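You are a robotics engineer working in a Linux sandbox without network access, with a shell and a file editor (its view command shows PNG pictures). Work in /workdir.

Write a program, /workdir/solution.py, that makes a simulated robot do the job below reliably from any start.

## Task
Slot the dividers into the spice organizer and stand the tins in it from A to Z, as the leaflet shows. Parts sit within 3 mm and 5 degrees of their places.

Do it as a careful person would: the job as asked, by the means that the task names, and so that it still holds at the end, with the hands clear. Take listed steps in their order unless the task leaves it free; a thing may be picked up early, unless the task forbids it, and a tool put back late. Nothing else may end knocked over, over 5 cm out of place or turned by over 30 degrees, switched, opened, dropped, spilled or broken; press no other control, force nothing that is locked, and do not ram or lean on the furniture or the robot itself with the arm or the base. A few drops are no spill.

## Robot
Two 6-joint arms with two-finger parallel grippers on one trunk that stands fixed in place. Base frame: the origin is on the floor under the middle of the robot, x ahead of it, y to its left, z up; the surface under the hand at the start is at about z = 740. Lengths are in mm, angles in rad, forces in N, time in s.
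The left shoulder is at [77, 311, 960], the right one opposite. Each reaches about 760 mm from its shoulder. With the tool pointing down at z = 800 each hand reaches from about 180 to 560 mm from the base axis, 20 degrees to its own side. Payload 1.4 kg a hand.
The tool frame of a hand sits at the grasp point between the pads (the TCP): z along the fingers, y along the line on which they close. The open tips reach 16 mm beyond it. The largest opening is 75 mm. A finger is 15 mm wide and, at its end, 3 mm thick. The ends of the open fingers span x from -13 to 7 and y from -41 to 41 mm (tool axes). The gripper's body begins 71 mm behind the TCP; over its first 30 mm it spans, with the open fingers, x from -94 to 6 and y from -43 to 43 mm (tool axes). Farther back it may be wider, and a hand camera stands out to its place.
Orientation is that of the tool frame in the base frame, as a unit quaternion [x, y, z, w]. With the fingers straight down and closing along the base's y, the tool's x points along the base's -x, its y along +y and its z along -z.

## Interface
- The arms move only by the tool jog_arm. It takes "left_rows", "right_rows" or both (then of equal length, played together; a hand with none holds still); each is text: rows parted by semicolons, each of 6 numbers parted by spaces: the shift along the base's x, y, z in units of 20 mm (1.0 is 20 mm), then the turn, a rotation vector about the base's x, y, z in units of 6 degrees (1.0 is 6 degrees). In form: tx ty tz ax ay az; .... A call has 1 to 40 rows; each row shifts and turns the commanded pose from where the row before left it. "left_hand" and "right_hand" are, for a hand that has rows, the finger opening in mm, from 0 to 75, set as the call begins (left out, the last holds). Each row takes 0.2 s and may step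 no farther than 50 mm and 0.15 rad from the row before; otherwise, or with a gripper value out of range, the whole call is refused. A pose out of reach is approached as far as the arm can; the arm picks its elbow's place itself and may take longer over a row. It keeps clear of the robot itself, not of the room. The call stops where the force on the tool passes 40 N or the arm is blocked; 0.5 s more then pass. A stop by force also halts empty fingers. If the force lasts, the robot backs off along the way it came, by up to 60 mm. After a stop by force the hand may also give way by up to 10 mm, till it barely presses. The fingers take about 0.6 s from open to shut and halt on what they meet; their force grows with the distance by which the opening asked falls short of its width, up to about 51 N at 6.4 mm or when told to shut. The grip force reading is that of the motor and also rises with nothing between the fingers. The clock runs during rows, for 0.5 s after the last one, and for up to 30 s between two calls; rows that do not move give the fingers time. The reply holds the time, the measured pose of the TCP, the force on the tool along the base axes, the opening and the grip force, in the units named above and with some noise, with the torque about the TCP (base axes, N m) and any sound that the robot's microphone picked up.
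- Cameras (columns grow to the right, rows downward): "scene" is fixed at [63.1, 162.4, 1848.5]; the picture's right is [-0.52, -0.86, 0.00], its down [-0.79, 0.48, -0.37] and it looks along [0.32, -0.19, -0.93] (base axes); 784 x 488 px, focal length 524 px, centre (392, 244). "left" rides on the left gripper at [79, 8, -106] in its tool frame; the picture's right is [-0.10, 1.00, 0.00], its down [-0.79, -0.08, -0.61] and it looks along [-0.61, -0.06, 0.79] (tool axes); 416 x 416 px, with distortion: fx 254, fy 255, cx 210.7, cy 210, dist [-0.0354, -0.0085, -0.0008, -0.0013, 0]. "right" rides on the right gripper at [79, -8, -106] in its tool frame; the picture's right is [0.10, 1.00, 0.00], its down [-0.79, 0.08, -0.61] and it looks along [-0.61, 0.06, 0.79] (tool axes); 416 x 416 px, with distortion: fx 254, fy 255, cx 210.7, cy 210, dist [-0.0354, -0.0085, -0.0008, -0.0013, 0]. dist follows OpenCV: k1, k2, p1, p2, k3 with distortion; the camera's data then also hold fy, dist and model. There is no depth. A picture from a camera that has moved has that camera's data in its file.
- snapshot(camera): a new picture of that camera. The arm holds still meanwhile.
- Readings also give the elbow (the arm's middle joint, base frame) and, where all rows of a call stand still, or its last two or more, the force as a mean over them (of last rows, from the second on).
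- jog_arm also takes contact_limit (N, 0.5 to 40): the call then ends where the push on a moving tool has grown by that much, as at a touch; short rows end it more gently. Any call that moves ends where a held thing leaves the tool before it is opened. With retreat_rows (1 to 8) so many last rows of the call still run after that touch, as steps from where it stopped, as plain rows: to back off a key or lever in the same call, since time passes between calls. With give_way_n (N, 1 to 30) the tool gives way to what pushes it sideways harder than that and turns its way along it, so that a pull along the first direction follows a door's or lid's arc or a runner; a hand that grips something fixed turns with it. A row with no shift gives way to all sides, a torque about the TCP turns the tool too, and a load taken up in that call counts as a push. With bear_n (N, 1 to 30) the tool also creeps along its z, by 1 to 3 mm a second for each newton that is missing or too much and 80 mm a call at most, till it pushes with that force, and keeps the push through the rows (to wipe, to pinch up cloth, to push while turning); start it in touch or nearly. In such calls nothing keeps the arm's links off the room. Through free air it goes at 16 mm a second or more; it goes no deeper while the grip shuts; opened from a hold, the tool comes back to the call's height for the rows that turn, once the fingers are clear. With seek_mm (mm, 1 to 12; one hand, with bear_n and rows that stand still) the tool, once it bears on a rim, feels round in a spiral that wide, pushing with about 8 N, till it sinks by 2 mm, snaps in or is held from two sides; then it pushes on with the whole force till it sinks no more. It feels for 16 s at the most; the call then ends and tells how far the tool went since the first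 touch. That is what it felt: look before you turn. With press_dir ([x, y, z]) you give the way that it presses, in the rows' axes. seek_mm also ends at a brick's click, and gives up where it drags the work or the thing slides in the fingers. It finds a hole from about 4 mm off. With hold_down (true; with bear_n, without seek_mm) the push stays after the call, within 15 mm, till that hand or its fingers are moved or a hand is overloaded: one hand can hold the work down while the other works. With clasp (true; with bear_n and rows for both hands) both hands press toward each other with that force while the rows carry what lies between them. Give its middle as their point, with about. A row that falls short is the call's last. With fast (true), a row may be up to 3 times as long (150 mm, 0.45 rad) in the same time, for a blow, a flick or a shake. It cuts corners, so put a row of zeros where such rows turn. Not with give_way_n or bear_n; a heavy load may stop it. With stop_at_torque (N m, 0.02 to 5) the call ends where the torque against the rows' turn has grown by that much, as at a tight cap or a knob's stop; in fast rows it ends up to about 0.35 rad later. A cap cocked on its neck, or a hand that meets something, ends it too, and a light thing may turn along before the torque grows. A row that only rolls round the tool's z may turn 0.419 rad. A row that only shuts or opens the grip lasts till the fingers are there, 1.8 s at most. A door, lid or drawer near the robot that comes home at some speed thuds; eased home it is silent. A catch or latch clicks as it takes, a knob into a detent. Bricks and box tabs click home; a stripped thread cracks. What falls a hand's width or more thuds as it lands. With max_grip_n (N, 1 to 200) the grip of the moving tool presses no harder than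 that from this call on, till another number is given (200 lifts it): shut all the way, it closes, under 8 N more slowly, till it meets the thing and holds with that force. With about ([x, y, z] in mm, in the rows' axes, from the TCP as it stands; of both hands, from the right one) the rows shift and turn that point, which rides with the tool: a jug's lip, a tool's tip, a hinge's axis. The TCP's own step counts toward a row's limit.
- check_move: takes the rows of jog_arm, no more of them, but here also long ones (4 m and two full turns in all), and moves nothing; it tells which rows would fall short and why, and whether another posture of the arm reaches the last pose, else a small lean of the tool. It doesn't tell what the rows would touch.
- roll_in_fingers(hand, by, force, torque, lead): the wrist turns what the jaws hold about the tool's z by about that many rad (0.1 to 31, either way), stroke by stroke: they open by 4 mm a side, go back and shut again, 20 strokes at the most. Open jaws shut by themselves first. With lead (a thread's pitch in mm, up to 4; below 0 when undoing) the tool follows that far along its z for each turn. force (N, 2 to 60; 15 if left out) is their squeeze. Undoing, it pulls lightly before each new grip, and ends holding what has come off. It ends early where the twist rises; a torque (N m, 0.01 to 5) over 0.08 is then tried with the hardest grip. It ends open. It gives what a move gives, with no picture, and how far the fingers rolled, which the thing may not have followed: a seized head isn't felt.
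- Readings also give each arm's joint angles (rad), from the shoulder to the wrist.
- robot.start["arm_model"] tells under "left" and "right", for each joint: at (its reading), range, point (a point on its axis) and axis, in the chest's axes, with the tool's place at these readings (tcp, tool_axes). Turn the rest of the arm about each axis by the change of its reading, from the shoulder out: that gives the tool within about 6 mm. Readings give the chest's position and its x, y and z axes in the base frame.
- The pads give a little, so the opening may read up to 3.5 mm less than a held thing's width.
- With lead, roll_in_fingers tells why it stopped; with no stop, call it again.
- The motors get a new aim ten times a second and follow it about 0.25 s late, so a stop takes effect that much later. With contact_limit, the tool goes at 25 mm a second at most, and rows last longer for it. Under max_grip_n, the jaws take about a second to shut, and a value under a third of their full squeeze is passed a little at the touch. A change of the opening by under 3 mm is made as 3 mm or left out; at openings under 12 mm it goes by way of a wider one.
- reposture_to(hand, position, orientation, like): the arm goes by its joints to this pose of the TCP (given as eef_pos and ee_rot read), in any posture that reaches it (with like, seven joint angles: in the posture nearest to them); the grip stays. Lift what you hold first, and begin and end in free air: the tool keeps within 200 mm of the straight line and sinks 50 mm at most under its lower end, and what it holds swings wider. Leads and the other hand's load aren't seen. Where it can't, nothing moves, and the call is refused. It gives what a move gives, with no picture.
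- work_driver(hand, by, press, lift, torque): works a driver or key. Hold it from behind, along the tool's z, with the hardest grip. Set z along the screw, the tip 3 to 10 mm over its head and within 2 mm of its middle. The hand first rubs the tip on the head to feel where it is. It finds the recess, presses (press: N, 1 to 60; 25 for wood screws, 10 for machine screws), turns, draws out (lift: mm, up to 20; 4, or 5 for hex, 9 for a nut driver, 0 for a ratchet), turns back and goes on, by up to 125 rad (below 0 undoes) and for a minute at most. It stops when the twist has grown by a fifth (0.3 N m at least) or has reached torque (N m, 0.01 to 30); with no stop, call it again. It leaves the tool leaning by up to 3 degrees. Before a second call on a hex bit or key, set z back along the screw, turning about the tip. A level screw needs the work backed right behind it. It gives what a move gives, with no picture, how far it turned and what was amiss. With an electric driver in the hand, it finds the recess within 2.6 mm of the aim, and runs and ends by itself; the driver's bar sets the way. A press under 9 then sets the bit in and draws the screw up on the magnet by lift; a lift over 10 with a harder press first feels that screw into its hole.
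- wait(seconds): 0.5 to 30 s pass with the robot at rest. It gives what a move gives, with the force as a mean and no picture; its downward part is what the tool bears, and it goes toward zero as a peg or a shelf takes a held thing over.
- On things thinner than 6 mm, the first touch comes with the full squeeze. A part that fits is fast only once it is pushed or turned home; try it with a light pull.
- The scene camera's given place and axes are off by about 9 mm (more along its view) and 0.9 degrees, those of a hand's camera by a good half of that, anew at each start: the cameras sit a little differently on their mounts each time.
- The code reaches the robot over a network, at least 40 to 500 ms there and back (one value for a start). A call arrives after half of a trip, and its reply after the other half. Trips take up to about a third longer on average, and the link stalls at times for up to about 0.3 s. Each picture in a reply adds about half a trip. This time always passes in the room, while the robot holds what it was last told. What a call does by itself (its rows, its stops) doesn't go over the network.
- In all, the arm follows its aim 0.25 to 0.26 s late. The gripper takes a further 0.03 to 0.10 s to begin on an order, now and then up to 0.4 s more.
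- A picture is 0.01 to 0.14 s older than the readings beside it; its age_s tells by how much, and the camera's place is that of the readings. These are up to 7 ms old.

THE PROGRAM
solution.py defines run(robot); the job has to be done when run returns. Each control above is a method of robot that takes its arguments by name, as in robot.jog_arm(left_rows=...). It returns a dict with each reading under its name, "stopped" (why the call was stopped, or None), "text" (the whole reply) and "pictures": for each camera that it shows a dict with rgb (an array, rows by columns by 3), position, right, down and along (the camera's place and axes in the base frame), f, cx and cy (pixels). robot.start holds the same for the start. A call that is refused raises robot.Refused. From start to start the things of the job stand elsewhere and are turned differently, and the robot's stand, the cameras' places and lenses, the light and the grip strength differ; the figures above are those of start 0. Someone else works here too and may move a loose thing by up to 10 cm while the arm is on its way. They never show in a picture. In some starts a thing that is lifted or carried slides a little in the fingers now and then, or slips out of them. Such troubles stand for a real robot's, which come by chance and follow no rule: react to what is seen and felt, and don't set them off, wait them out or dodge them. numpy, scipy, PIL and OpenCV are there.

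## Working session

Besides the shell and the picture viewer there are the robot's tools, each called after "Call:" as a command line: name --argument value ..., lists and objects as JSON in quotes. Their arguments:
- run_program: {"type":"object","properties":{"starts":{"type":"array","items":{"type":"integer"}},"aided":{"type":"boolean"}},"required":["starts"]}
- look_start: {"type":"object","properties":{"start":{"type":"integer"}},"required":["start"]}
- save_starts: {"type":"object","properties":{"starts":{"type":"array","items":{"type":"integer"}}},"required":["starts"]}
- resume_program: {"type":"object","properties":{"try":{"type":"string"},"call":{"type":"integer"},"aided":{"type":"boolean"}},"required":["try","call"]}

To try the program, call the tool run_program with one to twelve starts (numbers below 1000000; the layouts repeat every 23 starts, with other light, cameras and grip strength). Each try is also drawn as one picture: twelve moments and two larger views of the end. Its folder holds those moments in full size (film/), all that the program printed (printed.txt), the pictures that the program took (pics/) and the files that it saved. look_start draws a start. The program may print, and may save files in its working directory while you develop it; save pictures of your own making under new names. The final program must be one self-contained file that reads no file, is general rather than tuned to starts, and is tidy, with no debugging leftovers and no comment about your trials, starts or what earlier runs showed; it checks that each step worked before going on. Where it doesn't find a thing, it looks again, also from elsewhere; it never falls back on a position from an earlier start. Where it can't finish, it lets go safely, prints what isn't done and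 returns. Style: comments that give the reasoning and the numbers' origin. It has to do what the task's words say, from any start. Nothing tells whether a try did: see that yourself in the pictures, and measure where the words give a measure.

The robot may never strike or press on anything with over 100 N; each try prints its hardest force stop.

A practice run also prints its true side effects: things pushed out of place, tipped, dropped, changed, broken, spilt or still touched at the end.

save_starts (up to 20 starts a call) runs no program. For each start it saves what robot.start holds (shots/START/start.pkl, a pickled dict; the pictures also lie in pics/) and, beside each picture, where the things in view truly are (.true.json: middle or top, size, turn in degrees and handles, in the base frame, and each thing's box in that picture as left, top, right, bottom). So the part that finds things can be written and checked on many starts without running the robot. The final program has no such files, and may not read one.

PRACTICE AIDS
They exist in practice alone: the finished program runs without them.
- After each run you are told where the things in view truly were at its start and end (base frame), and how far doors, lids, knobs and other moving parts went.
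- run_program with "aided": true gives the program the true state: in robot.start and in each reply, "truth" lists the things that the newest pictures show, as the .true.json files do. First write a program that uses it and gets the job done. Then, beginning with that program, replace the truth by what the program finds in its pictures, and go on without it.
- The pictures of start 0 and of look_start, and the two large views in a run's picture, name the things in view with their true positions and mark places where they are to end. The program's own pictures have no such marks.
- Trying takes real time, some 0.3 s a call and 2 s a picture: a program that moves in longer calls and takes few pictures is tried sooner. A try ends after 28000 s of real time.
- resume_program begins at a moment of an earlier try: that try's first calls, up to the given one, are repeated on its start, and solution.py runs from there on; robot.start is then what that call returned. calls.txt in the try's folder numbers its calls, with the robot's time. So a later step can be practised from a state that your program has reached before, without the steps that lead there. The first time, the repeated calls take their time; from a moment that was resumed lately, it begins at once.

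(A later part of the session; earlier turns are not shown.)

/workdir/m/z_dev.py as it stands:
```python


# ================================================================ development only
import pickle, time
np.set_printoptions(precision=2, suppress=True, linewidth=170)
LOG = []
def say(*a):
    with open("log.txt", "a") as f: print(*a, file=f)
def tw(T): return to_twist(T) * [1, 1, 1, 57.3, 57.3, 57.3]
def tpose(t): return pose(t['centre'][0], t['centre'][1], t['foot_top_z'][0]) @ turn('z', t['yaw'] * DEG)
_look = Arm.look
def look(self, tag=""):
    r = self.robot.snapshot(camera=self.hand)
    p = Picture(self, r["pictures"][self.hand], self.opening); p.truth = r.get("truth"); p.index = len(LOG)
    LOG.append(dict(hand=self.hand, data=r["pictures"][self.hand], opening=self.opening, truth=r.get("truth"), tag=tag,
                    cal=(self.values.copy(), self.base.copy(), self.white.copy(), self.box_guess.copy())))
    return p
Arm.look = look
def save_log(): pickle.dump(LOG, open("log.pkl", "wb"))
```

```bash
cd /workdir && ls && cat mk.sh && cat m/a_head.py m/b_geom.py
```

```text
cal.pkl
dv.py
fits.pkl
fits2.pkl
hd.py
layouts.pkl
m
mk.sh
pics
pv.py
runs
shots
solution.py
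src
start0
sv.py
t1.py
t10.py
t11.py
t12.py
t13.py
t14.py
t15.py
t16.py
t17.py
t2.py
t3.py
t4.py
t5.py
t6.py
t7.py
t8.py
t9.py
tr.py
v
x1.py
x2.py
z.py
#!/bin/bash
# mk.sh extra.py : development build
cd /workdir; cat m/[a-y]_*.py m/z_dev.py "$@" > solution.py
"""Assemble the spice organizer: five short dividers, the long one, then twelve tins from A to Z.

The joint readings are several degrees off, so each arm first calibrates itself on the organizer.
After that every grasp and every placing is aimed from a close picture of the hand's own camera.
Lengths are in mm. Poses are 4 x 4 matrices; "world" is the robot's base frame.
"""
from dataclasses import dataclass, field
from itertools import product

import cv2
import numpy as np
from scipy.ndimage import gaussian_filter1d, maximum_filter
from scipy.optimize import linear_sum_assignment
from scipy.spatial.transform import Rotation

DEG = np.pi / 180

# ---------------------------------------------------------------- the kit, as measured in pictures

TABLE_Z = 740.0                  # from the task; the calibration refines it
TRAY_FLOOR = 4.0                 # things on a tray stand this much higher

# The organizer's frame lies on the table: x along its length, the name plate on the -y wall.
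BOX_HALF = np.array([171.8, 61.8])
BOX_RIM, BOX_FLOOR, BOX_FEET = 49.0, 7.0, 1.9
BOX_WALL, GROOVE_DEPTH, GROOVE_HALF = 5.0, 4.3, 2.8
CELL = 55.0                      # spacing of the grooves and of the cells
GROOVES = CELL * np.arange(-2, 3)

# A divider's frame lies at the middle of its lower edge, x along it.
SHORT_HALF, LONG_HALF, DIVIDER_HEIGHT, DIVIDER_HALF = 56.5, 166.5, 40.0, 2.5
NOTCH_HALF = 3.2

# A tin's frame lies at the middle of its foot.
TIN_RADIUS, TIN_HEIGHT = 20.0, 70.0


# ---------------------------------------------------------------- poses and the arm's kinematics

def pose(x=0.0, y=0.0, z=0.0):
    """A pure shift; arrays give a stack of poses."""
    x, y, z = np.broadcast_arrays(x, y, z)
    result = np.tile(np.eye(4), x.shape + (1, 1))
    result[..., :3, 3] = np.stack([x, y, z], -1)
    return result


def turn(axis, angle):
    """A turn about the axis "x", "y" or "z"; an array of angles gives a stack of poses."""
    i, j = {"x": (1, 2), "y": (2, 0), "z": (0, 1)}[axis]
    result = np.tile(np.eye(4), np.shape(angle) + (1, 1))
    result[..., i, i] = result[..., j, j] = np.cos(angle)
    result[..., j, i] = np.sin(angle)
    result[..., i, j] = -np.sin(angle)
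    return result


def frame(rotation, position):
    result = np.eye(4)
    result[:3, :3], result[:3, 3] = rotation, position
    return result


def inverse(a):
    return frame(a[:3, :3].T, -a[:3, :3].T @ a[:3, 3])


def apply(a, points):
    """Points carried by a pose, or by each pose of a stack."""
    points = np.asarray(points, float)
    shift = a[..., :3, 3] if a.ndim == 2 else a[..., None, :3, 3]
    return points @ np.swapaxes(a[..., :3, :3], -1, -2) + shift


def from_twist(twist):
    """The pose of a twist: a shift followed by a rotation vector."""
    return frame(Rotation.from_rotvec(twist[3:]).as_matrix(), twist[:3])


def to_twist(a):
    return np.r_[a[:3, 3], Rotation.from_matrix(a[:3, :3]).as_rotvec()]


def adjoint(a):
    """The matrix that rewrites a small twist from the frame a into its parent frame."""
    result = np.zeros((6, 6))
    result[:3, :3] = result[3:, 3:] = a[:3, :3]
    result[:3, 3:] = np.cross(a[:3, 3], a[:3, :3].T).T
    return result


def heading_of(a):
    return np.arctan2(a[1, 0], a[0, 0])


def levelled(a):
    """The same place and heading, standing upright."""
    return pose(*a[:3, 3]) @ turn("z", heading_of(a))


def wrapped(angle, period=2 * np.pi):
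    return (angle + period / 2) % period - period / 2


FINGERS_DOWN = np.diag([-1.0, 1.0, -1.0, 1.0])


def hand_pose(position, yaw, lean):
    """A tool pose whose fingers point down and lean towards yaw; the camera trails behind."""
    return pose(*np.moveaxis(np.asarray(position, float), -1, 0)) @ turn("z", yaw) @ turn("y", -lean) @ FINGERS_DOWN


# Link lengths and joint ranges as robot.start["arm_model"] gives them, with the joints counted from
# an upright upper arm, a level forearm and fingers straight down.
SIDE = {"left": 1, "right": -1}
SHOULDER_OFFSET, UPPER_ARM, FOREARM, WRIST = 20.0, 264.0, (245.0, 60.0), 74.0
WRIST_TO_TOOL = pose(-44.0, 0.0, -166.3) @ FINGERS_DOWN
JOINT_AXES = "zyyyxz"
JOINT_LOW = np.array([-2.5, -1.536, -1.25, -3.107, -1.535, -2.059])     # the elbow stays a little bent
JOINT_HIGH = np.array([2.5, 2.059, 1.483, -0.035, 1.535, 2.059])


def shoulder(hand):
    return np.array([60.0, 300.0 * SIDE[hand], 960.0])


def joint_frames(hand, joints):
    """The frame of each of the six joints."""
    links = (shoulder(hand), (SHOULDER_OFFSET, 0, 0), (0, 0, UPPER_ARM), (FOREARM[0], 0, FOREARM[1]),
             (0, 0, -WRIST), (0, 0, 0))
    frames, current = [], np.eye(4)
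    for link, axis, angle in zip(links, JOINT_AXES, np.moveaxis(joints, -1, 0)):
        current = current @ pose(*link) @ turn(axis, angle)
        frames.append(current)
    return frames


def forward(hand, joints):
    return joint_frames(hand, joints)[-1] @ WRIST_TO_TOOL


def joints_for(hand, tool):
    """Joint angles for a tool pose or a stack of them; NaN where it is too far."""
    wrist = tool @ inverse(WRIST_TO_TOOL)
    x, y, z = np.moveaxis(wrist[..., :3, 3] - shoulder(hand), -1, 0)
    swing = np.arctan2(y, x)
    rest = turn("z", -swing) @ wrist
    pitch = np.arctan2(rest[..., 0, 2], rest[..., 2, 2])
    out = np.hypot(x, y) + WRIST * np.sin(pitch) - SHOULDER_OFFSET
    up = z + WRIST * np.cos(pitch)
    forearm = np.hypot(*FOREARM)
    cosine = (out ** 2 + up ** 2 - UPPER_ARM ** 2 - forearm ** 2) / (2 * UPPER_ARM * forearm)
    bend = np.arccos(np.where(np.abs(cosine) <= 1, cosine, np.nan))
    lift = np.arctan2(out, up) - np.arctan2(forearm * np.sin(bend), UPPER_ARM + forearm * np.cos(bend))
    elbow = bend - np.arctan2(*FOREARM)
    return np.stack([swing, lift, elbow, pitch - lift - elbow, -np.arcsin(np.clip(rest[..., 1, 2], -1, 1)),
                     np.arctan2(rest[..., 1, 0], rest[..., 1, 1])], -1)


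def joint_room(joints):
    """How far (rad) the joint nearest to its limit is from it; negative if out of range."""
    return np.nan_to_num(np.minimum(joints - JOINT_LOW, JOINT_HIGH - joints), nan=-1.0).min(-1)


def gravity_torques(frames):
    """The weight's torque (N m) on each joint, from rough masses (kg) and centres of the links."""
    links = ((1, 1.2, (0, 0, 132)), (2, 1.0, (120, 0, 55)), (3, 0.45, (0, 0, -55)), (4, 0.35, (0, 0, -10)),
             (5, 0.7, (-5, 0, -80)))
    torques = np.zeros(6)
    for joint, (at, axis) in enumerate(zip(frames, JOINT_AXES)):
        arm = sum(mass * (apply(frames[link], centre) - at[:3, 3]) for link, mass, centre in links if link >= joint)
        direction = at[:3, "xyz".index(axis)]
        torques[joint] = 9.81e-3 * (arm[0] * direction[1] - arm[1] * direction[0])
    return torques
```

```bash
cd /workdir && cat m/c_vision.py
```

```text
# ---------------------------------------------------------------- pictures and edge fitting

def nominal_mount(hand):
    """The camera's pose in the tool frame, as the task gives it."""
    s = SIDE[hand]
    axes = [[-0.0971 * s, -0.787, -0.6092], [0.9953, -0.077 * s, -0.0592 * s], [0, -0.6121, 0.7908]]
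    return frame(Rotation.from_matrix(axes).as_matrix(), [79.4, 7.75 * s, -106.3])


# Corners of a finger in the tool frame, y counted outward from its pad, measured in the hand's own
# pictures: the pad's tip, the outer edge that faces the camera, and the pad's far edge.
FINGER_TIP = np.array([[3.7, 0.2, 16.1], [-6.2, 0.0, 15.4]])
FINGER_OUTER = np.array([[5.5, 2.2, 16.0], [5.1, 7.5, -11.2], [5.7, 22.9, -49.4], [12.0, 18.8, -59.9]])
FINGER_INNER = np.array([[-6.2, 0.0, 15.4], [-21.9, 0.1, -3.0], [-40.4, 1.5, -23.1], [-55.5, 2.5, -40.2]])
FINGER_ROOT = np.array([[6.0, 0.0, -71.0], [6.0, 24.0, -71.0], [-80.0, 0.0, -71.0], [-70.0, 24.0, -71.0]])
FINGER_CORNERS = np.vstack([FINGER_TIP, FINGER_OUTER, FINGER_INNER, FINGER_ROOT])


def on_finger(points, opening, side):
    return (points + [0, opening / 2, 0]) * [1, side, 1]


def corners_of(low, high):
    return np.array(list(product(*zip(low, high))), float)


class Picture:
    """A picture of a hand's camera, with the joint readings and the opening it was taken at."""

    def __init__(self, arm, data, opening):
        self.arm, self.opening = arm, opening
        self.raw = cv2.GaussianBlur(np.asarray(data["rgb"], np.float32), (0, 0), 0.5)
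        self.focal = np.array([data["f"], data.get("fy", data["f"])])
        self.centre = np.array([data["cx"], data["cy"]]) - 0.3      # fits best with pixels counted from 0
        self.lens = data.get("dist", [0.0] * 5)
        axes = Rotation.from_matrix(np.transpose([data["right"], data["down"], data["along"]])).as_matrix()
        self.joints = joints_for(arm.hand, frame(axes, data["position"]) @ inverse(nominal_mount(arm.hand)))
        self.develop()

    def develop(self):
        """Work out all that depends on the arm's calibration."""
        self.rgb = self.raw * self.arm.white.astype(np.float32)
        self.tool = self.arm.tool_at(self.joints)
        self.camera = self.tool @ self.arm.mount
        self.covered = np.zeros(self.raw.shape[:2], np.uint8)
        for side in (1, -1):
            self.cover(on_finger(FINGER_CORNERS, self.opening, side))
        self.cover(corners_of((-94, -47, -90), (9, 47, -63)))

    def cover(self, corners):
        """Leave out the pixels behind a convex solid that is given in the tool frame."""
        pixels = self.project(apply(inverse(self.arm.mount), corners))
        hull = cv2.convexHull(np.round(pixels).astype(np.int32))
        cv2.fillConvexPoly(self.covered, hull, 1)
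        cv2.polylines(self.covered, [hull], True, 1, 6)

    def project(self, points):
        """Pixels of points in the camera's frame."""
        depth = np.maximum(points[..., 2], 1.0)
        x, y = points[..., 0] / depth, points[..., 1] / depth
        k1, k2, p1, p2, k3 = self.lens
        r = np.minimum(x * x + y * y, 2.0)       # beyond the picture's corner the polynomial folds back
        gain = 1 + r * (k1 + r * (k2 + r * k3))
        bent = np.stack([x * gain + 2 * p1 * x * y + p2 * (r + 2 * x * x),
                         y * gain + p1 * (r + 2 * y * y) + 2 * p2 * x * y], -1)
        return bent * self.focal + self.centre

    def pixels_of(self, points):
        """Pixels of points in the world; those behind the camera land far outside."""
        local = apply(inverse(self.camera), points)
        return np.where(local[..., 2:] > 20, self.project(local), -1000.0)

    def sample(self, pixels, image=None, outside=None):
        """Interpolated values at an array of pixels with two leading axes."""
        border = cv2.BORDER_REPLICATE if outside is None else cv2.BORDER_CONSTANT
        return cv2.remap(self.rgb if image is None else image, pixels.astype(np.float32), None, cv2.INTER_LINEAR,
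                         borderMode=border, borderValue=outside or 0)

    def shows(self, pixels, border=3):
        """Which pixels lie in the picture and beside the gripper."""
        height, width = self.covered.shape
        column, row = np.moveaxis(np.clip(pixels, -1, width + height).astype(int), -1, 0)
        inside = (column >= border) & (row >= border) & (column < width - border) & (row < height - border)
        return inside & (self.covered[row * inside, column * inside] == 0)


def hidden_by(blocks, eye, points):
    """Which points lie behind one of the axis-aligned blocks, each given as (low corner, high corner)."""
    if len(blocks) == 0:
        return np.zeros(len(points), bool)
    blocks, sight = np.asarray(blocks, float), (eye - points + 1e-9)[:, None]
    low = (blocks[:, 0] + 0.05 - points[:, None]) / sight
    high = (blocks[:, 1] - 0.05 - points[:, None]) / sight
    enter, leave = np.minimum(low, high).max(2), np.maximum(low, high).min(2)
    return ((leave > np.maximum(enter, 0)) & (enter < 1)).any(1)


def along_lines(lines, step, margin=1.2):
    """Edge samples (point, direction, way to the thing's own side) on lines (start, end, that way)."""
    samples = []
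    for start, end, inward in lines:
        span = np.subtract(end, start, dtype=float)
        length = np.linalg.norm(span)
        for at in np.linspace(margin, length - margin, max(2, int((length - 2 * margin) / step) + 1)):
            samples.append([start + span * at / length, span / length, inward])
    return np.array(samples, float)


def steps_in(profiles):
    """The change over two pixels, along profiles that are sampled every half pixel."""
    return profiles[:, 4:] - profiles[:, :-4]


def brightness_of(profiles):
    return profiles.mean((1, 2))[:, None] + 15


@dataclass
class Fit:
    pose: np.ndarray             # of the thing, in the camera's frame
    information: np.ndarray      # of a twist in the thing's frame, for edge errors of one pixel
    support: float               # how many edge samples were found where the pose has them
    share: float                 # the same as a share of those that should be seen


def scan_edges(picture, where, shape, reach):
    """For the shape's visible edges: the edge strength across each, and how a twist moves each in the picture."""
    edges = shape.edges(inverse(where)[:3, 3])
    points = apply(where, edges[:, 0])
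    pixels = picture.project(points)
    along, inward = (picture.project(apply(where, edges[:, 0] + 0.5 * edges[:, k])) - pixels for k in (1, 2))
    length = np.linalg.norm(along, axis=1)
    keep = picture.shows(pixels) & (points[:, 2] > 20) & (length > 0.08)
    offsets = np.arange(-reach - 1, reach + 1.01, 0.5)
    if not keep.any():
        return offsets[2:-2], np.zeros((0, len(offsets) - 4)), np.zeros((0, 6))
    points, pixels, along = points[keep], pixels[keep], along[keep] / length[keep, None]
    normals = along[:, ::-1] * [-1, 1]
    normals *= np.sign((inward[keep] * normals).sum(1))[:, None]
    lines = pixels[:, None] + offsets[:, None] * normals[:, None]
    profiles = sum(picture.sample(lines + k * along[:, None]) for k in (-1, 0, 1)) / 3
    strength = shape.strength(profiles) * picture.shows(lines[:, 2:-2], border=1)
    slope = normals * picture.focal / points[:, 2:]
    slope = np.c_[slope, -(slope * points[:, :2]).sum(1) / points[:, 2]] @ where[:3, :3]
    return offsets[2:-2], strength, np.c_[slope, np.cross(edges[keep, 0], slope)]


def search_edges(picture, where, shape, spread, reach=26, tries=1200):
    """The random twist from the spread that lays the shape best on edges, by narrowing draws."""
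    offsets, strength, motion = scan_edges(picture, where, shape, reach)
    random = np.random.default_rng(0)
    draws = random.normal(size=(tries, spread.shape[1]))
    for blur in (4, 3, 2, 1.5, 1):
        smooth = gaussian_filter1d(np.minimum(strength, 1.5), 2 * blur, axis=1, mode="constant") * blur
        at = np.clip(np.rint(2 * (draws @ (motion @ spread).T + reach)).astype(int), 0, len(offsets) - 1)
        score = smooth[np.arange(len(smooth)), at].sum(1) - 0.3 * (draws ** 2).sum(1)
        best = draws[np.argsort(-score)[:40]]
        scatter = random.normal(size=(tries, 40)) @ (best - best.mean(0)) / np.sqrt(80)
        draws = np.vstack([best, best[random.integers(0, 40, tries)] + scatter])
    return best[0]


def fit_edges(picture, guess, shape, spread, search=False, reaches=(6, 4, 3, 2, 2)):
    """Lay a shape on the picture's edges. The columns of spread are the twists of one standard deviation."""
    state = search_edges(picture, guess, shape, spread) if search else np.zeros(spread.shape[1])
    for reach in reaches:
        offsets, strength, motion = scan_edges(picture, guess @ from_twist(spread @ state), shape, reach)
        before, middle, after = strength[:, :-2], strength[:, 1:-1], strength[:, 2:]
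        peaks = middle * ((middle > before) & (middle >= after))
        pick = np.arange(len(peaks)), (peaks * np.exp(-(offsets[1:-1] / reach) ** 2)).argmax(1)
        curve = np.minimum(before[pick] - 2 * middle[pick] + after[pick], -1e-6)
        found = offsets[1:-1][pick[1]] + np.clip(0.25 * (before[pick] - after[pick]) / curve, -0.5, 0.5)
        trust, slopes, step = np.minimum(peaks[pick], 1) ** 2, motion @ spread, np.zeros_like(state)
        for k in range(8):
            weights = trust / (1 + ((found - slopes @ step) / max(0.5 * reach * 0.75 ** k, 0.6)) ** 2) ** 2
            step = np.linalg.solve(slopes.T @ (slopes * weights[:, None]) + np.eye(len(state)),
                                   slopes.T @ (weights * found) - state)
        state = state + step
    return Fit(guess @ from_twist(spread @ state), motion.T @ (motion * weights[:, None]), weights.sum(),
               weights.sum() / max(len(weights), 1))


def spread_of(shift, turn_degrees):
    return np.diag(np.r_[np.broadcast_to(shift, 3), np.broadcast_to(turn_degrees, 3) * DEG])


def colour_ratios(rgb):
    """log(red / green) and log(green / blue): they tell a colour whatever its shading."""
    logs = np.log(np.asarray(rgb, np.float32) + 6)
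    return logs[..., :2] - logs[..., 1:]


# ---------------------------------------------------------------- the shapes that are fitted

class FingerShape:
    """The outline of both fingers in the tool frame."""

    def __init__(self, opening):
        lines = []
        for side in (1, -1):
            for outline, inward in ((FINGER_OUTER[:3], (0, -side, 0)), (FINGER_INNER, (0, side, 0)),
                                    (FINGER_TIP, (0, 0, -1))):
                corners = on_finger(outline, opening, side)
                lines += [(a, b, inward) for a, b in zip(corners, corners[1:])]
        self.samples = along_lines(lines, 2.8)

    def edges(self, eye):
        return self.samples

    @staticmethod
    def strength(profiles):
        return np.maximum(-steps_in(profiles.mean(2)), 0) / brightness_of(profiles) / 0.2


class BoxShape:
    """The organizer's rim, grooves and foot; contents are blocks that may hide them."""

    def __init__(self, contents=()):
        self.blocks, lines = [((*-BOX_HALF, BOX_FEET), (*BOX_HALF, BOX_FLOOR)), *contents], []
        for axis, side in product((0, 1), (1, -1)):
            def at(along, out, z):
                return np.array([along, side * out, z] if axis else [side * out, along, z])

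            def block(a, b):
                return np.minimum(a, b), np.maximum(a, b)

            outer, end = BOX_HALF[axis], BOX_HALF[1 - axis]
            back, inner = outer - BOX_WALL, outer - BOX_WALL - GROOVE_DEPTH
            self.blocks.append(block(at(-end, back, BOX_FEET), at(end, outer, BOX_RIM)))
            lines += [(at(-end, outer, BOX_RIM), at(end, outer, BOX_RIM), at(0, -1, 0)),
                      (at(-end, outer, BOX_FEET), at(end, outer, BOX_FEET), (0, 0, 1))]
            grooves = GROOVES if axis else np.zeros(1)
            corner = end - BOX_WALL - GROOVE_DEPTH
            for a, b in zip([-corner, *grooves + GROOVE_HALF], [*grooves - GROOVE_HALF, corner]):
                self.blocks.append(block(at(a, inner, BOX_FEET), at(b, back + 1, BOX_RIM)))
                lines.append((at(a, inner, BOX_RIM), at(b, inner, BOX_RIM), at(0, 1, 0)))
            for groove, way in product(grooves, (1, -1)):
                lip = at(groove + way * GROOVE_HALF, inner, BOX_RIM)
                lines += [(lip, lip + at(0, GROOVE_DEPTH, 0), at(way, 0, 0)), (lip, lip - [0, 0, 36], at(way, 0, 0))]
        for x, y in product((1, -1), (1, -1)):
            lines.append(((*BOX_HALF * [x, y], BOX_FEET), (*BOX_HALF * [x, y], BOX_RIM), (-x, -y, 0)))
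        self.samples = along_lines(lines, 4.0)

    def edges(self, eye):
        return self.samples[~hidden_by(self.blocks, eye, self.samples[:, 0])]

    @staticmethod
    def strength(profiles):
        """Wood is redder than what lies around it, and its lit faces more so than its shaded ones."""
        return np.maximum(steps_in(profiles[..., 0] - 0.75 * profiles[..., 2]), 0) / brightness_of(profiles) / 0.2


class DividerShape:
    """A divider's upper face and its outline: short ones are notched from above, the long one from below."""

    def __init__(self, long):
        self.half = half = LONG_HALF if long else SHORT_HALF
        notches = GROOVES if long else np.zeros(1)
        pieces = list(zip([-half, *notches + NOTCH_HALF], [*notches - NOTCH_HALF, half]))
        middle, top, t = DIVIDER_HEIGHT / 2, DIVIDER_HEIGHT, DIVIDER_HALF
        spans = [(a, b, 0, middle) if long else (a, b, middle, top) for a, b in pieces]
        spans.append((-half, half, middle, top) if long else (-half, half, 0, middle))
        self.blocks = [((a, -t, low), (b, t, high)) for a, b, low, high in spans]
        upper, upper_ends, outline = [], [], []
        for (a, b), s in product([(-half, half)] if long else pieces, (1, -1)):
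            upper += [((a, s * t, top), (b, s * t, top), (0, -s, 0))]
            upper_ends += [((b if s > 0 else a, -t, top), (b if s > 0 else a, t, top), (-s, 0, 0))]
        for (a, b), s in product(pieces if long else [(-half, half)], (1, -1)):
            outline += [((a, s * t, 0), (b, s * t, 0), (0, -s, 1))]
        for e, s in product((1, -1), (1, -1)):
            outline += [((e * half, s * t, 0), (e * half, s * t, top), (-e, -s, 0))]
            outline += [((x + e * NOTCH_HALF, s * t, 0 if long else middle),
                         (x + e * NOTCH_HALF, s * t, middle if long else top), (e, -s, 0)) for x in notches]
        lower_ends = [((e * half, -t, 0), (e * half, t, 0), (-e, 0, 1)) for e in (1, -1)]
        # Seen end on, only the short edges tell the place along its length, so they are sampled closely.
        self.upper = np.vstack([along_lines(upper, 3.0), along_lines(upper_ends, 0.4)])
        self.outline = np.vstack([along_lines(outline, 3.0), along_lines(lower_ends, 0.4)])

    def edges(self, eye):
        # An edge is part of the outline where just one of its two faces is turned to the eye.
        facing = ((eye - self.outline[:, 0]) * self.outline[:, 2] < 0).sum(1)
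        samples = np.vstack([self.upper, self.outline[facing == 1]])
        return samples[~hidden_by(self.blocks, eye, samples[:, 0])]

    @staticmethod
    def strength(profiles):
        """The dividers' wood has more red for its green than the tray, the fingers or the organizer."""
        return np.maximum(steps_in(profiles[..., 0] - 1.3 * profiles[..., 1]), 0) / brightness_of(profiles) / 0.12


class HeldDividerShape:
    """What the hand's own camera sees of a divider held at grip_x: the near part, and between the fingers the far ends."""

    def __init__(self, shape, grip_x):
        self.shape, self.grip_x = shape, grip_x

    def edges(self, eye):
        samples = self.shape.edges(eye)
        across_top = (samples[:, 1, 1] != 0) & (samples[:, 0, 2] == DIVIDER_HEIGHT)
        return samples[(samples[:, 0, 0] < self.grip_x - 12) | across_top]

    @staticmethod
    def strength(profiles):
        """Between its own faces, and at the dark notch, only the brightness changes."""
        shading = np.abs(steps_in(profiles.mean(2))) / brightness_of(profiles) / 0.25
        return DividerShape.strength(profiles) + shading
```

```bash
cd /workdir && cat m/d_calib.py m/e_find.py m/f_motion.py m/z_dev.py
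```

```text
# ---------------------------------------------------------------- calibration of an arm

class Calibration:
    """Where the tool and its camera truly are for given joint readings.

    The unknowns: an offset of each joint, the sag of four joints under load, the camera's seat on
    its mount, the arm's height over the table, and the organizer's place (x, y, heading).
    """
    OFFSETS, SAG, SEAT, HEIGHT, BOX = slice(0, 6), slice(6, 10), slice(10, 16), 16, slice(17, 20)
    PRIOR = np.r_[np.array([1, 1, 1, 3, 3, 3]) * DEG, np.array([0.15, 0.15, 0.6, 0.6]) * DEG,
                  3, 3, 6, np.full(3, 0.5 * DEG), 5, 40, 40, 8 * DEG]
    JOINT_PLAY = 0.08 * DEG      # what the model leaves unexplained from one pose to the next

    def __init__(self, hand):
        self.hand = hand
        self.values, self.covariance = np.zeros(len(self.PRIOR)), np.diag(self.PRIOR ** 2)
        self.base = np.eye(4)            # lines this arm's world up with the other arm's
        self.white = np.ones(3)
        self.finger_fit, self.box_guess, self.box_fits = None, np.eye(4), []

    @property
    def mount(self):
        return nominal_mount(self.hand) @ from_twist(self.values[self.SEAT])

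    @property
    def root(self):
        return self.base @ pose(z=self.values[self.HEIGHT])

    @property
    def box(self):
        x, y, heading = self.values[self.BOX]
        return self.base @ self.box_guess @ pose(x, y) @ turn("z", heading)

    def joint_errors(self, joints):
        torques = gravity_torques(joint_frames(self.hand, joints))
        return self.values[self.OFFSETS] + np.r_[0, self.values[self.SAG], 0] * torques

    def tool_at(self, joints):
        return self.root @ forward(self.hand, joints + self.joint_errors(joints))

    def joints_for(self, tool):
        """The joint readings at which the tool truly has this pose (or stack of poses)."""
        true = joints_for(self.hand, inverse(self.root) @ tool)
        if true.ndim > 1:        # near enough for a check of reach
            return true - self.values[self.OFFSETS]
        return true - self.joint_errors(true - self.joint_errors(true))

    def sensitivity(self, joints, thing):
        """How the unknowns, and single joints, shift the camera against a thing, as twists in the thing's frame."""
        frames = joint_frames(self.hand, joints + self.joint_errors(joints))
        seen = inverse(thing) @ self.root
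        by_joint = np.transpose([adjoint(seen @ at)[:, 3 + "xyz".index(axis)] for at, axis in zip(frames, JOINT_AXES)])
        by_seat = adjoint(seen @ frames[-1] @ WRIST_TO_TOOL @ self.mount)
        by_box = -np.eye(6)[:, [0, 1, 5]]
        return np.c_[by_joint, (by_joint * gravity_torques(frames))[:, 1:5], by_seat, np.eye(6)[:, 2], by_box], by_joint

    def box_spread(self, joints):
        """How far the organizer may appear from where it is expected, in the form that fit_edges takes."""
        slopes, _ = self.sensitivity(joints, self.box)
        return np.linalg.cholesky(slopes @ self.covariance @ slopes.T + spread_of(1.5, 0.4) ** 2)

    def solve(self):
        """Robust least squares over the fit of the fingers and all fits of the organizer."""
        for _ in range(6):
            terms = []
            if self.finger_fit is not None:
                slopes = np.zeros((6, len(self.values)))
                slopes[:, self.SEAT] = adjoint(self.mount)
                terms.append((to_twist(self.mount @ self.finger_fit.pose), slopes, self.finger_fit,
                              spread_of(0.3, 0.2) ** 2))
            for joints, fit in self.box_fits:
                slopes, by_joint = self.sensitivity(joints, self.box)
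                error = to_twist(inverse(self.box) @ self.tool_at(joints) @ self.mount @ fit.pose)
                terms.append((error, slopes, fit, by_joint @ by_joint.T * self.JOINT_PLAY ** 2))
            normal, pull = np.diag(self.PRIOR ** -2.0), -self.values / self.PRIOR ** 2
            for error, slopes, fit, floor in terms:
                noise = np.linalg.inv(fit.information + np.linalg.inv(spread_of(50, 20) ** 2)) + floor
                doubt = error @ np.linalg.solve(noise + slopes @ self.covariance @ slopes.T, error)
                weight = np.linalg.inv(noise) / max(1, doubt / 25)
                normal += slopes.T @ weight @ slopes
                pull -= slopes.T @ weight @ error
            self.covariance = np.linalg.inv(normal)
            self.values = self.values + self.covariance @ pull

    def learn_white(self, pictures):
        """The table is grey and fills most of the work area, so its median colour gives the cast."""
        x, y = np.meshgrid(np.arange(250, 800, 10), np.arange(-650, 450, 10))
        colours = []
        for picture in pictures:
            pixels = picture.pixels_of(np.stack([x, y, np.full(x.shape, TABLE_Z)], -1))
            colours.append(picture.sample(pixels, picture.raw)[picture.shows(pixels)])
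        ratios = colour_ratios(np.vstack(colours))
        cast = np.median(ratios, 0)
        for width in (0.2, 0.12, 0.08):
            cast = np.median(ratios[np.linalg.norm(ratios - cast, axis=1) < width], 0)
        self.white = np.exp([-cast[0], 0, cast[1]])

    def learn_fingers(self, pictures):
        """In the mean of several pictures only the fingers stay sharp; they show the camera's seat."""
        mean = pictures[0]
        mean.rgb, mean.covered = np.mean([p.rgb for p in pictures], 0), np.zeros_like(mean.covered)
        guess = inverse(nominal_mount(self.hand))
        spread = adjoint(inverse(guess)) @ np.diag(self.PRIOR[self.SEAT])
        fit = fit_edges(mean, guess, FingerShape(mean.opening), spread, search=True)
        if fit.share > 0.4:
            self.finger_fit = fit
            self.solve()

    def learn_box(self, picture):
        """Add a picture of the empty organizer; tells whether it was found near its expected place."""
        picture.develop()
        fit = fit_edges(picture, inverse(picture.camera) @ self.box, EMPTY_BOX, self.box_spread(picture.joints),
                        search=True, reaches=(10, 6, 4, 3, 2, 2))
        if fit.support < 90 or fit.share < 0.33:
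            return False
        self.box_fits.append((picture.joints, fit))
        self.solve()
        return True


# ---------------------------------------------------------------- finding things

EMPTY_BOX, SHORT_SHAPE, LONG_SHAPE = BoxShape(), DividerShape(long=False), DividerShape(long=True)
MAP_X, MAP_Y = (100.0, 900.0), (-850.0, 560.0)      # the part of the table that is searched


def table_grid(step, z):
    x, y = np.meshgrid(np.arange(*MAP_X, step), np.arange(*MAP_Y, step), indexing="ij")
    return np.stack([x, y, np.full(x.shape, z)], -1)


def likeness(rgb, ratios, widths):
    """1 for the colour with these ratios, falling to 0 for others."""
    return np.exp(-0.5 * (((colour_ratios(rgb) - ratios) / widths) ** 2).sum(-1))


BOX_WOOD, DIVIDER_WOOD = (0.24, 0.62), (0.5, 0.75)      # colour ratios of the two woods


def guess_box(picture):
    """The place where the organizer's outline best fits yellow wood in this picture, and its score."""
    step = 6.0
    grid = table_grid(step, TABLE_Z + 0.7 * BOX_RIM)
    pixels = picture.pixels_of(grid)
    wood = np.minimum(2 * likeness(picture.sample(pixels), BOX_WOOD, (0.11, 0.2)), 1)
    votes = ((wood - 0.4) * picture.shows(pixels)).astype(np.float32)
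    around = np.stack(np.meshgrid(*[np.arange(-40, 41) * step] * 2, indexing="ij"), -1)
    best = (0.0, None)
    for heading in np.arange(0, 180, 4) * DEG:
        outside = (np.abs(around @ turn("z", heading)[:2, :2]) - BOX_HALF).max(-1)
        outline = (outside < 4) - 0.7 * ((outside > 10) & (outside < 34))
        score = cv2.filter2D(votes, -1, outline.astype(np.float32), borderType=cv2.BORDER_CONSTANT)
        at = np.unravel_index(score.argmax(), score.shape)
        if score[at] > best[0]:
            best = (score[at], pose(*grid[at][:2], TABLE_Z) @ turn("z", heading))
    return best


def seen_on(pictures, maps, grid):
    """The mean of per-picture maps at the points of a grid, and how many pictures show each point."""
    total, count = np.zeros(grid.shape[:2], np.float32), np.zeros(grid.shape[:2], np.float32)
    for picture, image in zip(pictures, maps):
        pixels = picture.pixels_of(grid)
        weight = picture.shows(pixels) * np.minimum(1, (350 / np.linalg.norm(grid - picture.camera[:3, 3], axis=-1)) ** 3)
        total += weight * picture.sample(pixels, image)
        count += weight
    return total / (count + 0.05), count


def bar_scores(image, step, half_length, half_width, flank):
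    """For each point of a map the best match with a bar that has empty flanks, and that bar's heading."""
    size = int((half_length + 2 * flank) / step) + 1
    around = np.stack(np.meshgrid(*[np.arange(-size, size + 1) * step] * 2, indexing="ij"), -1)
    best, headings = np.zeros(image.shape, np.float32), np.zeros(image.shape)
    for heading in np.arange(0, np.pi, min(3 / half_length, 0.06)):
        along, across = np.moveaxis(np.abs(around @ turn("z", heading)[:2, :2]), -1, 0)
        core = np.clip(half_width + step / 2 - across, 0, step) * (along < half_length)
        sides = (np.abs(across - half_width - flank) < flank / 2) & (along < half_length)
        ends = (across < half_width + step / 2) & (along > half_length + 2) & (along < half_length + 2 * flank)
        bar = core / core.sum() - sides / sides.sum() - 0.3 * ends / ends.sum()
        score = cv2.filter2D(image, -1, bar.astype(np.float32), borderType=cv2.BORDER_CONSTANT)
        headings[score > best] = heading
        best = np.maximum(best, score)
    return best, headings


def standing_dividers(pictures, height=TRAY_FLOOR):
    """Poses of the long and of the short dividers that stand upright, the clearest first."""
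    step = 2.5
    maps = [np.minimum(2 * likeness(p.rgb, DIVIDER_WOOD, (0.13, 0.3)), 1).astype(np.float32) for p in pictures]
    # Only where a divider stands is there red wood at every height.
    grids = [table_grid(step, TABLE_Z + height + z) for z in (12, 25, 38)]
    wood = np.min([seen_on(pictures, maps, grid)[0] for grid in grids], 0)
    found = {}
    for half, most in ((LONG_HALF, 1), (SHORT_HALF, 5)):
        score, headings = bar_scores(wood, step, half, DIVIDER_HALF, 8.0)
        found[half] = []
        while len(found[half]) < most and score.max() > 0.3:
            at = np.unravel_index(score.argmax(), score.shape)
            place = pose(*grids[0][at][:2], TABLE_Z + height) @ turn("z", headings[at])
            found[half].append((place, score[at]))
            near = (np.abs(apply(inverse(place), grids[0])[..., :2]) < [half + 10, 12]).all(-1)
            score[near] = wood[near] = 0
    return found[LONG_HALF], found[SHORT_HALF]


# ---------------------------------------------------------------- moving an arm

class Trouble(Exception):
    """A step did not go as planned; the caller looks again and decides what to do."""


def between(start, end, shift_step, turn_step=4 * DEG):
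    """Poses on the straight way from start (left out) to end."""
    shift, rotation = end[:3, 3] - start[:3, 3], to_twist(inverse(start) @ end)[3:]
    count = int(max(1, np.ceil(np.linalg.norm(shift) / shift_step), np.ceil(np.linalg.norm(rotation) / turn_step)))
    return [pose(*shift * k) @ start @ from_twist(np.r_[0, 0, 0, rotation * k]) for k in np.linspace(0, 1, count + 1)[1:]]


class Arm(Calibration):
    """One arm. All poses are true ones; the calibration turns them into what the motors are told."""

    def __init__(self, robot, hand):
        super().__init__(hand)
        self.robot, self.reply = robot, robot.start
        self.command = self.reading          # rows count from the last command, not from the reading

    @property
    def reading(self):
        return frame(Rotation.from_quat(self.reply[self.hand + "_ee_rot"]).as_matrix(), self.reply[self.hand + "_eef_pos"])

    @property
    def tool(self):
        """Where the tool has got to."""
        return self.tool_at(joints_for(self.hand, self.reading))

    @property
    def aim(self):
        """Where the tool was last told to be."""
        return self.tool_at(joints_for(self.hand, self.command))

    @property
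    def opening(self):
        return self.reply[self.hand + "_gripper_width"]

    @property
    def force(self):
        return np.array(self.reply[self.hand + "_force"])

    def look(self):
        return Picture(self, self.robot.snapshot(camera=self.hand)["pictures"][self.hand], self.opening)

    def play(self, path, rest=0, opening=None, **options):
        """Go through a list of joint readings, then rest for some rows. Tells why it stopped early, if it did."""
        if not np.isfinite(path).all():
            raise Trouble(f"the {self.hand} arm cannot reach")
        commands = [self.command] + [forward(self.hand, joints) for joints in path]
        commands += commands[-1:] * rest
        if opening is not None:
            options[self.hand + "_hand"] = float(opening)
        for first in range(0, len(commands) - 1, 40):
            part = commands[first:first + 41]
            rows = [np.r_[(b[:3, 3] - a[:3, 3]) / 20, to_twist(b @ inverse(a))[3:] / (6 * DEG)]
                    for a, b in zip(part, part[1:])]
            text = "; ".join(" ".join(f"{value:.5f}" for value in row) for row in rows)
            self.reply = self.robot.jog_arm(**{self.hand + "_rows": text}, **options)
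            if self.reply["stopped"]:
                self.command = self.reading
                return self.reply["stopped"]
            self.command = part[-1]
        return None

    def slide(self, *goals, step=15.0, **options):
        """Go to each of the tool poses in a straight line."""
        stops = [self.aim, *goals]
        return self.play([self.joints_for(at) for a, b in zip(stops, stops[1:]) for at in between(a, b, step)], **options)

    def swing(self, goal, **options):
        """Go to a tool pose by turning all joints evenly, which never leaves their ranges; it starts and ends softly."""
        start, end = joints_for(self.hand, self.command), self.joints_for(goal)
        if not np.isfinite(end).all():
            raise Trouble(f"the {self.hand} arm cannot reach")
        for count in range(1, 200):
            share = np.linspace(0, 1, count + 1)[:, None]
            path = start + (end - start) * (share - np.sin(2 * np.pi * share) / (3 * np.pi))
            tools = forward(self.hand, path)
            steps = np.abs([to_twist(inverse(a) @ b) for a, b in zip(tools, tools[1:])])
            if np.linalg.norm(steps[:, :3], axis=1).max() < 40 and np.linalg.norm(steps[:, 3:], axis=1).max() < 0.14:
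                return self.play(path[1:], **options)

    def grip(self, opening, **options):
        return self.play([], rest=5, opening=opening, **options)

    def polar(self, radius, inward, z, lean):
        """A tool pose that faces away from the shoulder; inward is its heading towards the other arm, in degrees."""
        yaw = -SIDE[self.hand] * inward * DEG
        position = shoulder(self.hand) * [1, 1, 0] + [radius * np.cos(yaw), radius * np.sin(yaw), z]
        return hand_pose(position, yaw, lean * DEG)


# ================================================================ development only
import pickle, time
np.set_printoptions(precision=2, suppress=True, linewidth=170)
LOG = []
def say(*a):
    with open("log.txt", "a") as f: print(*a, file=f)
def tw(T): return to_twist(T) * [1, 1, 1, 57.3, 57.3, 57.3]
def tpose(t): return pose(t['centre'][0], t['centre'][1], t['foot_top_z'][0]) @ turn('z', t['yaw'] * DEG)
_look = Arm.look
def look(self, tag=""):
    r = self.robot.snapshot(camera=self.hand)
    p = Picture(self, r["pictures"][self.hand], self.opening); p.truth = r.get("truth"); p.index = len(LOG)
    LOG.append(dict(hand=self.hand, data=r["pictures"][self.hand], opening=self.opening, truth=r.get("truth"), tag=tag,
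                    cal=(self.values.copy(), self.base.copy(), self.white.copy(), self.box_guess.copy())))
    return p
Arm.look = look
def save_log(): pickle.dump(LOG, open("log.pkl", "wb"))
```

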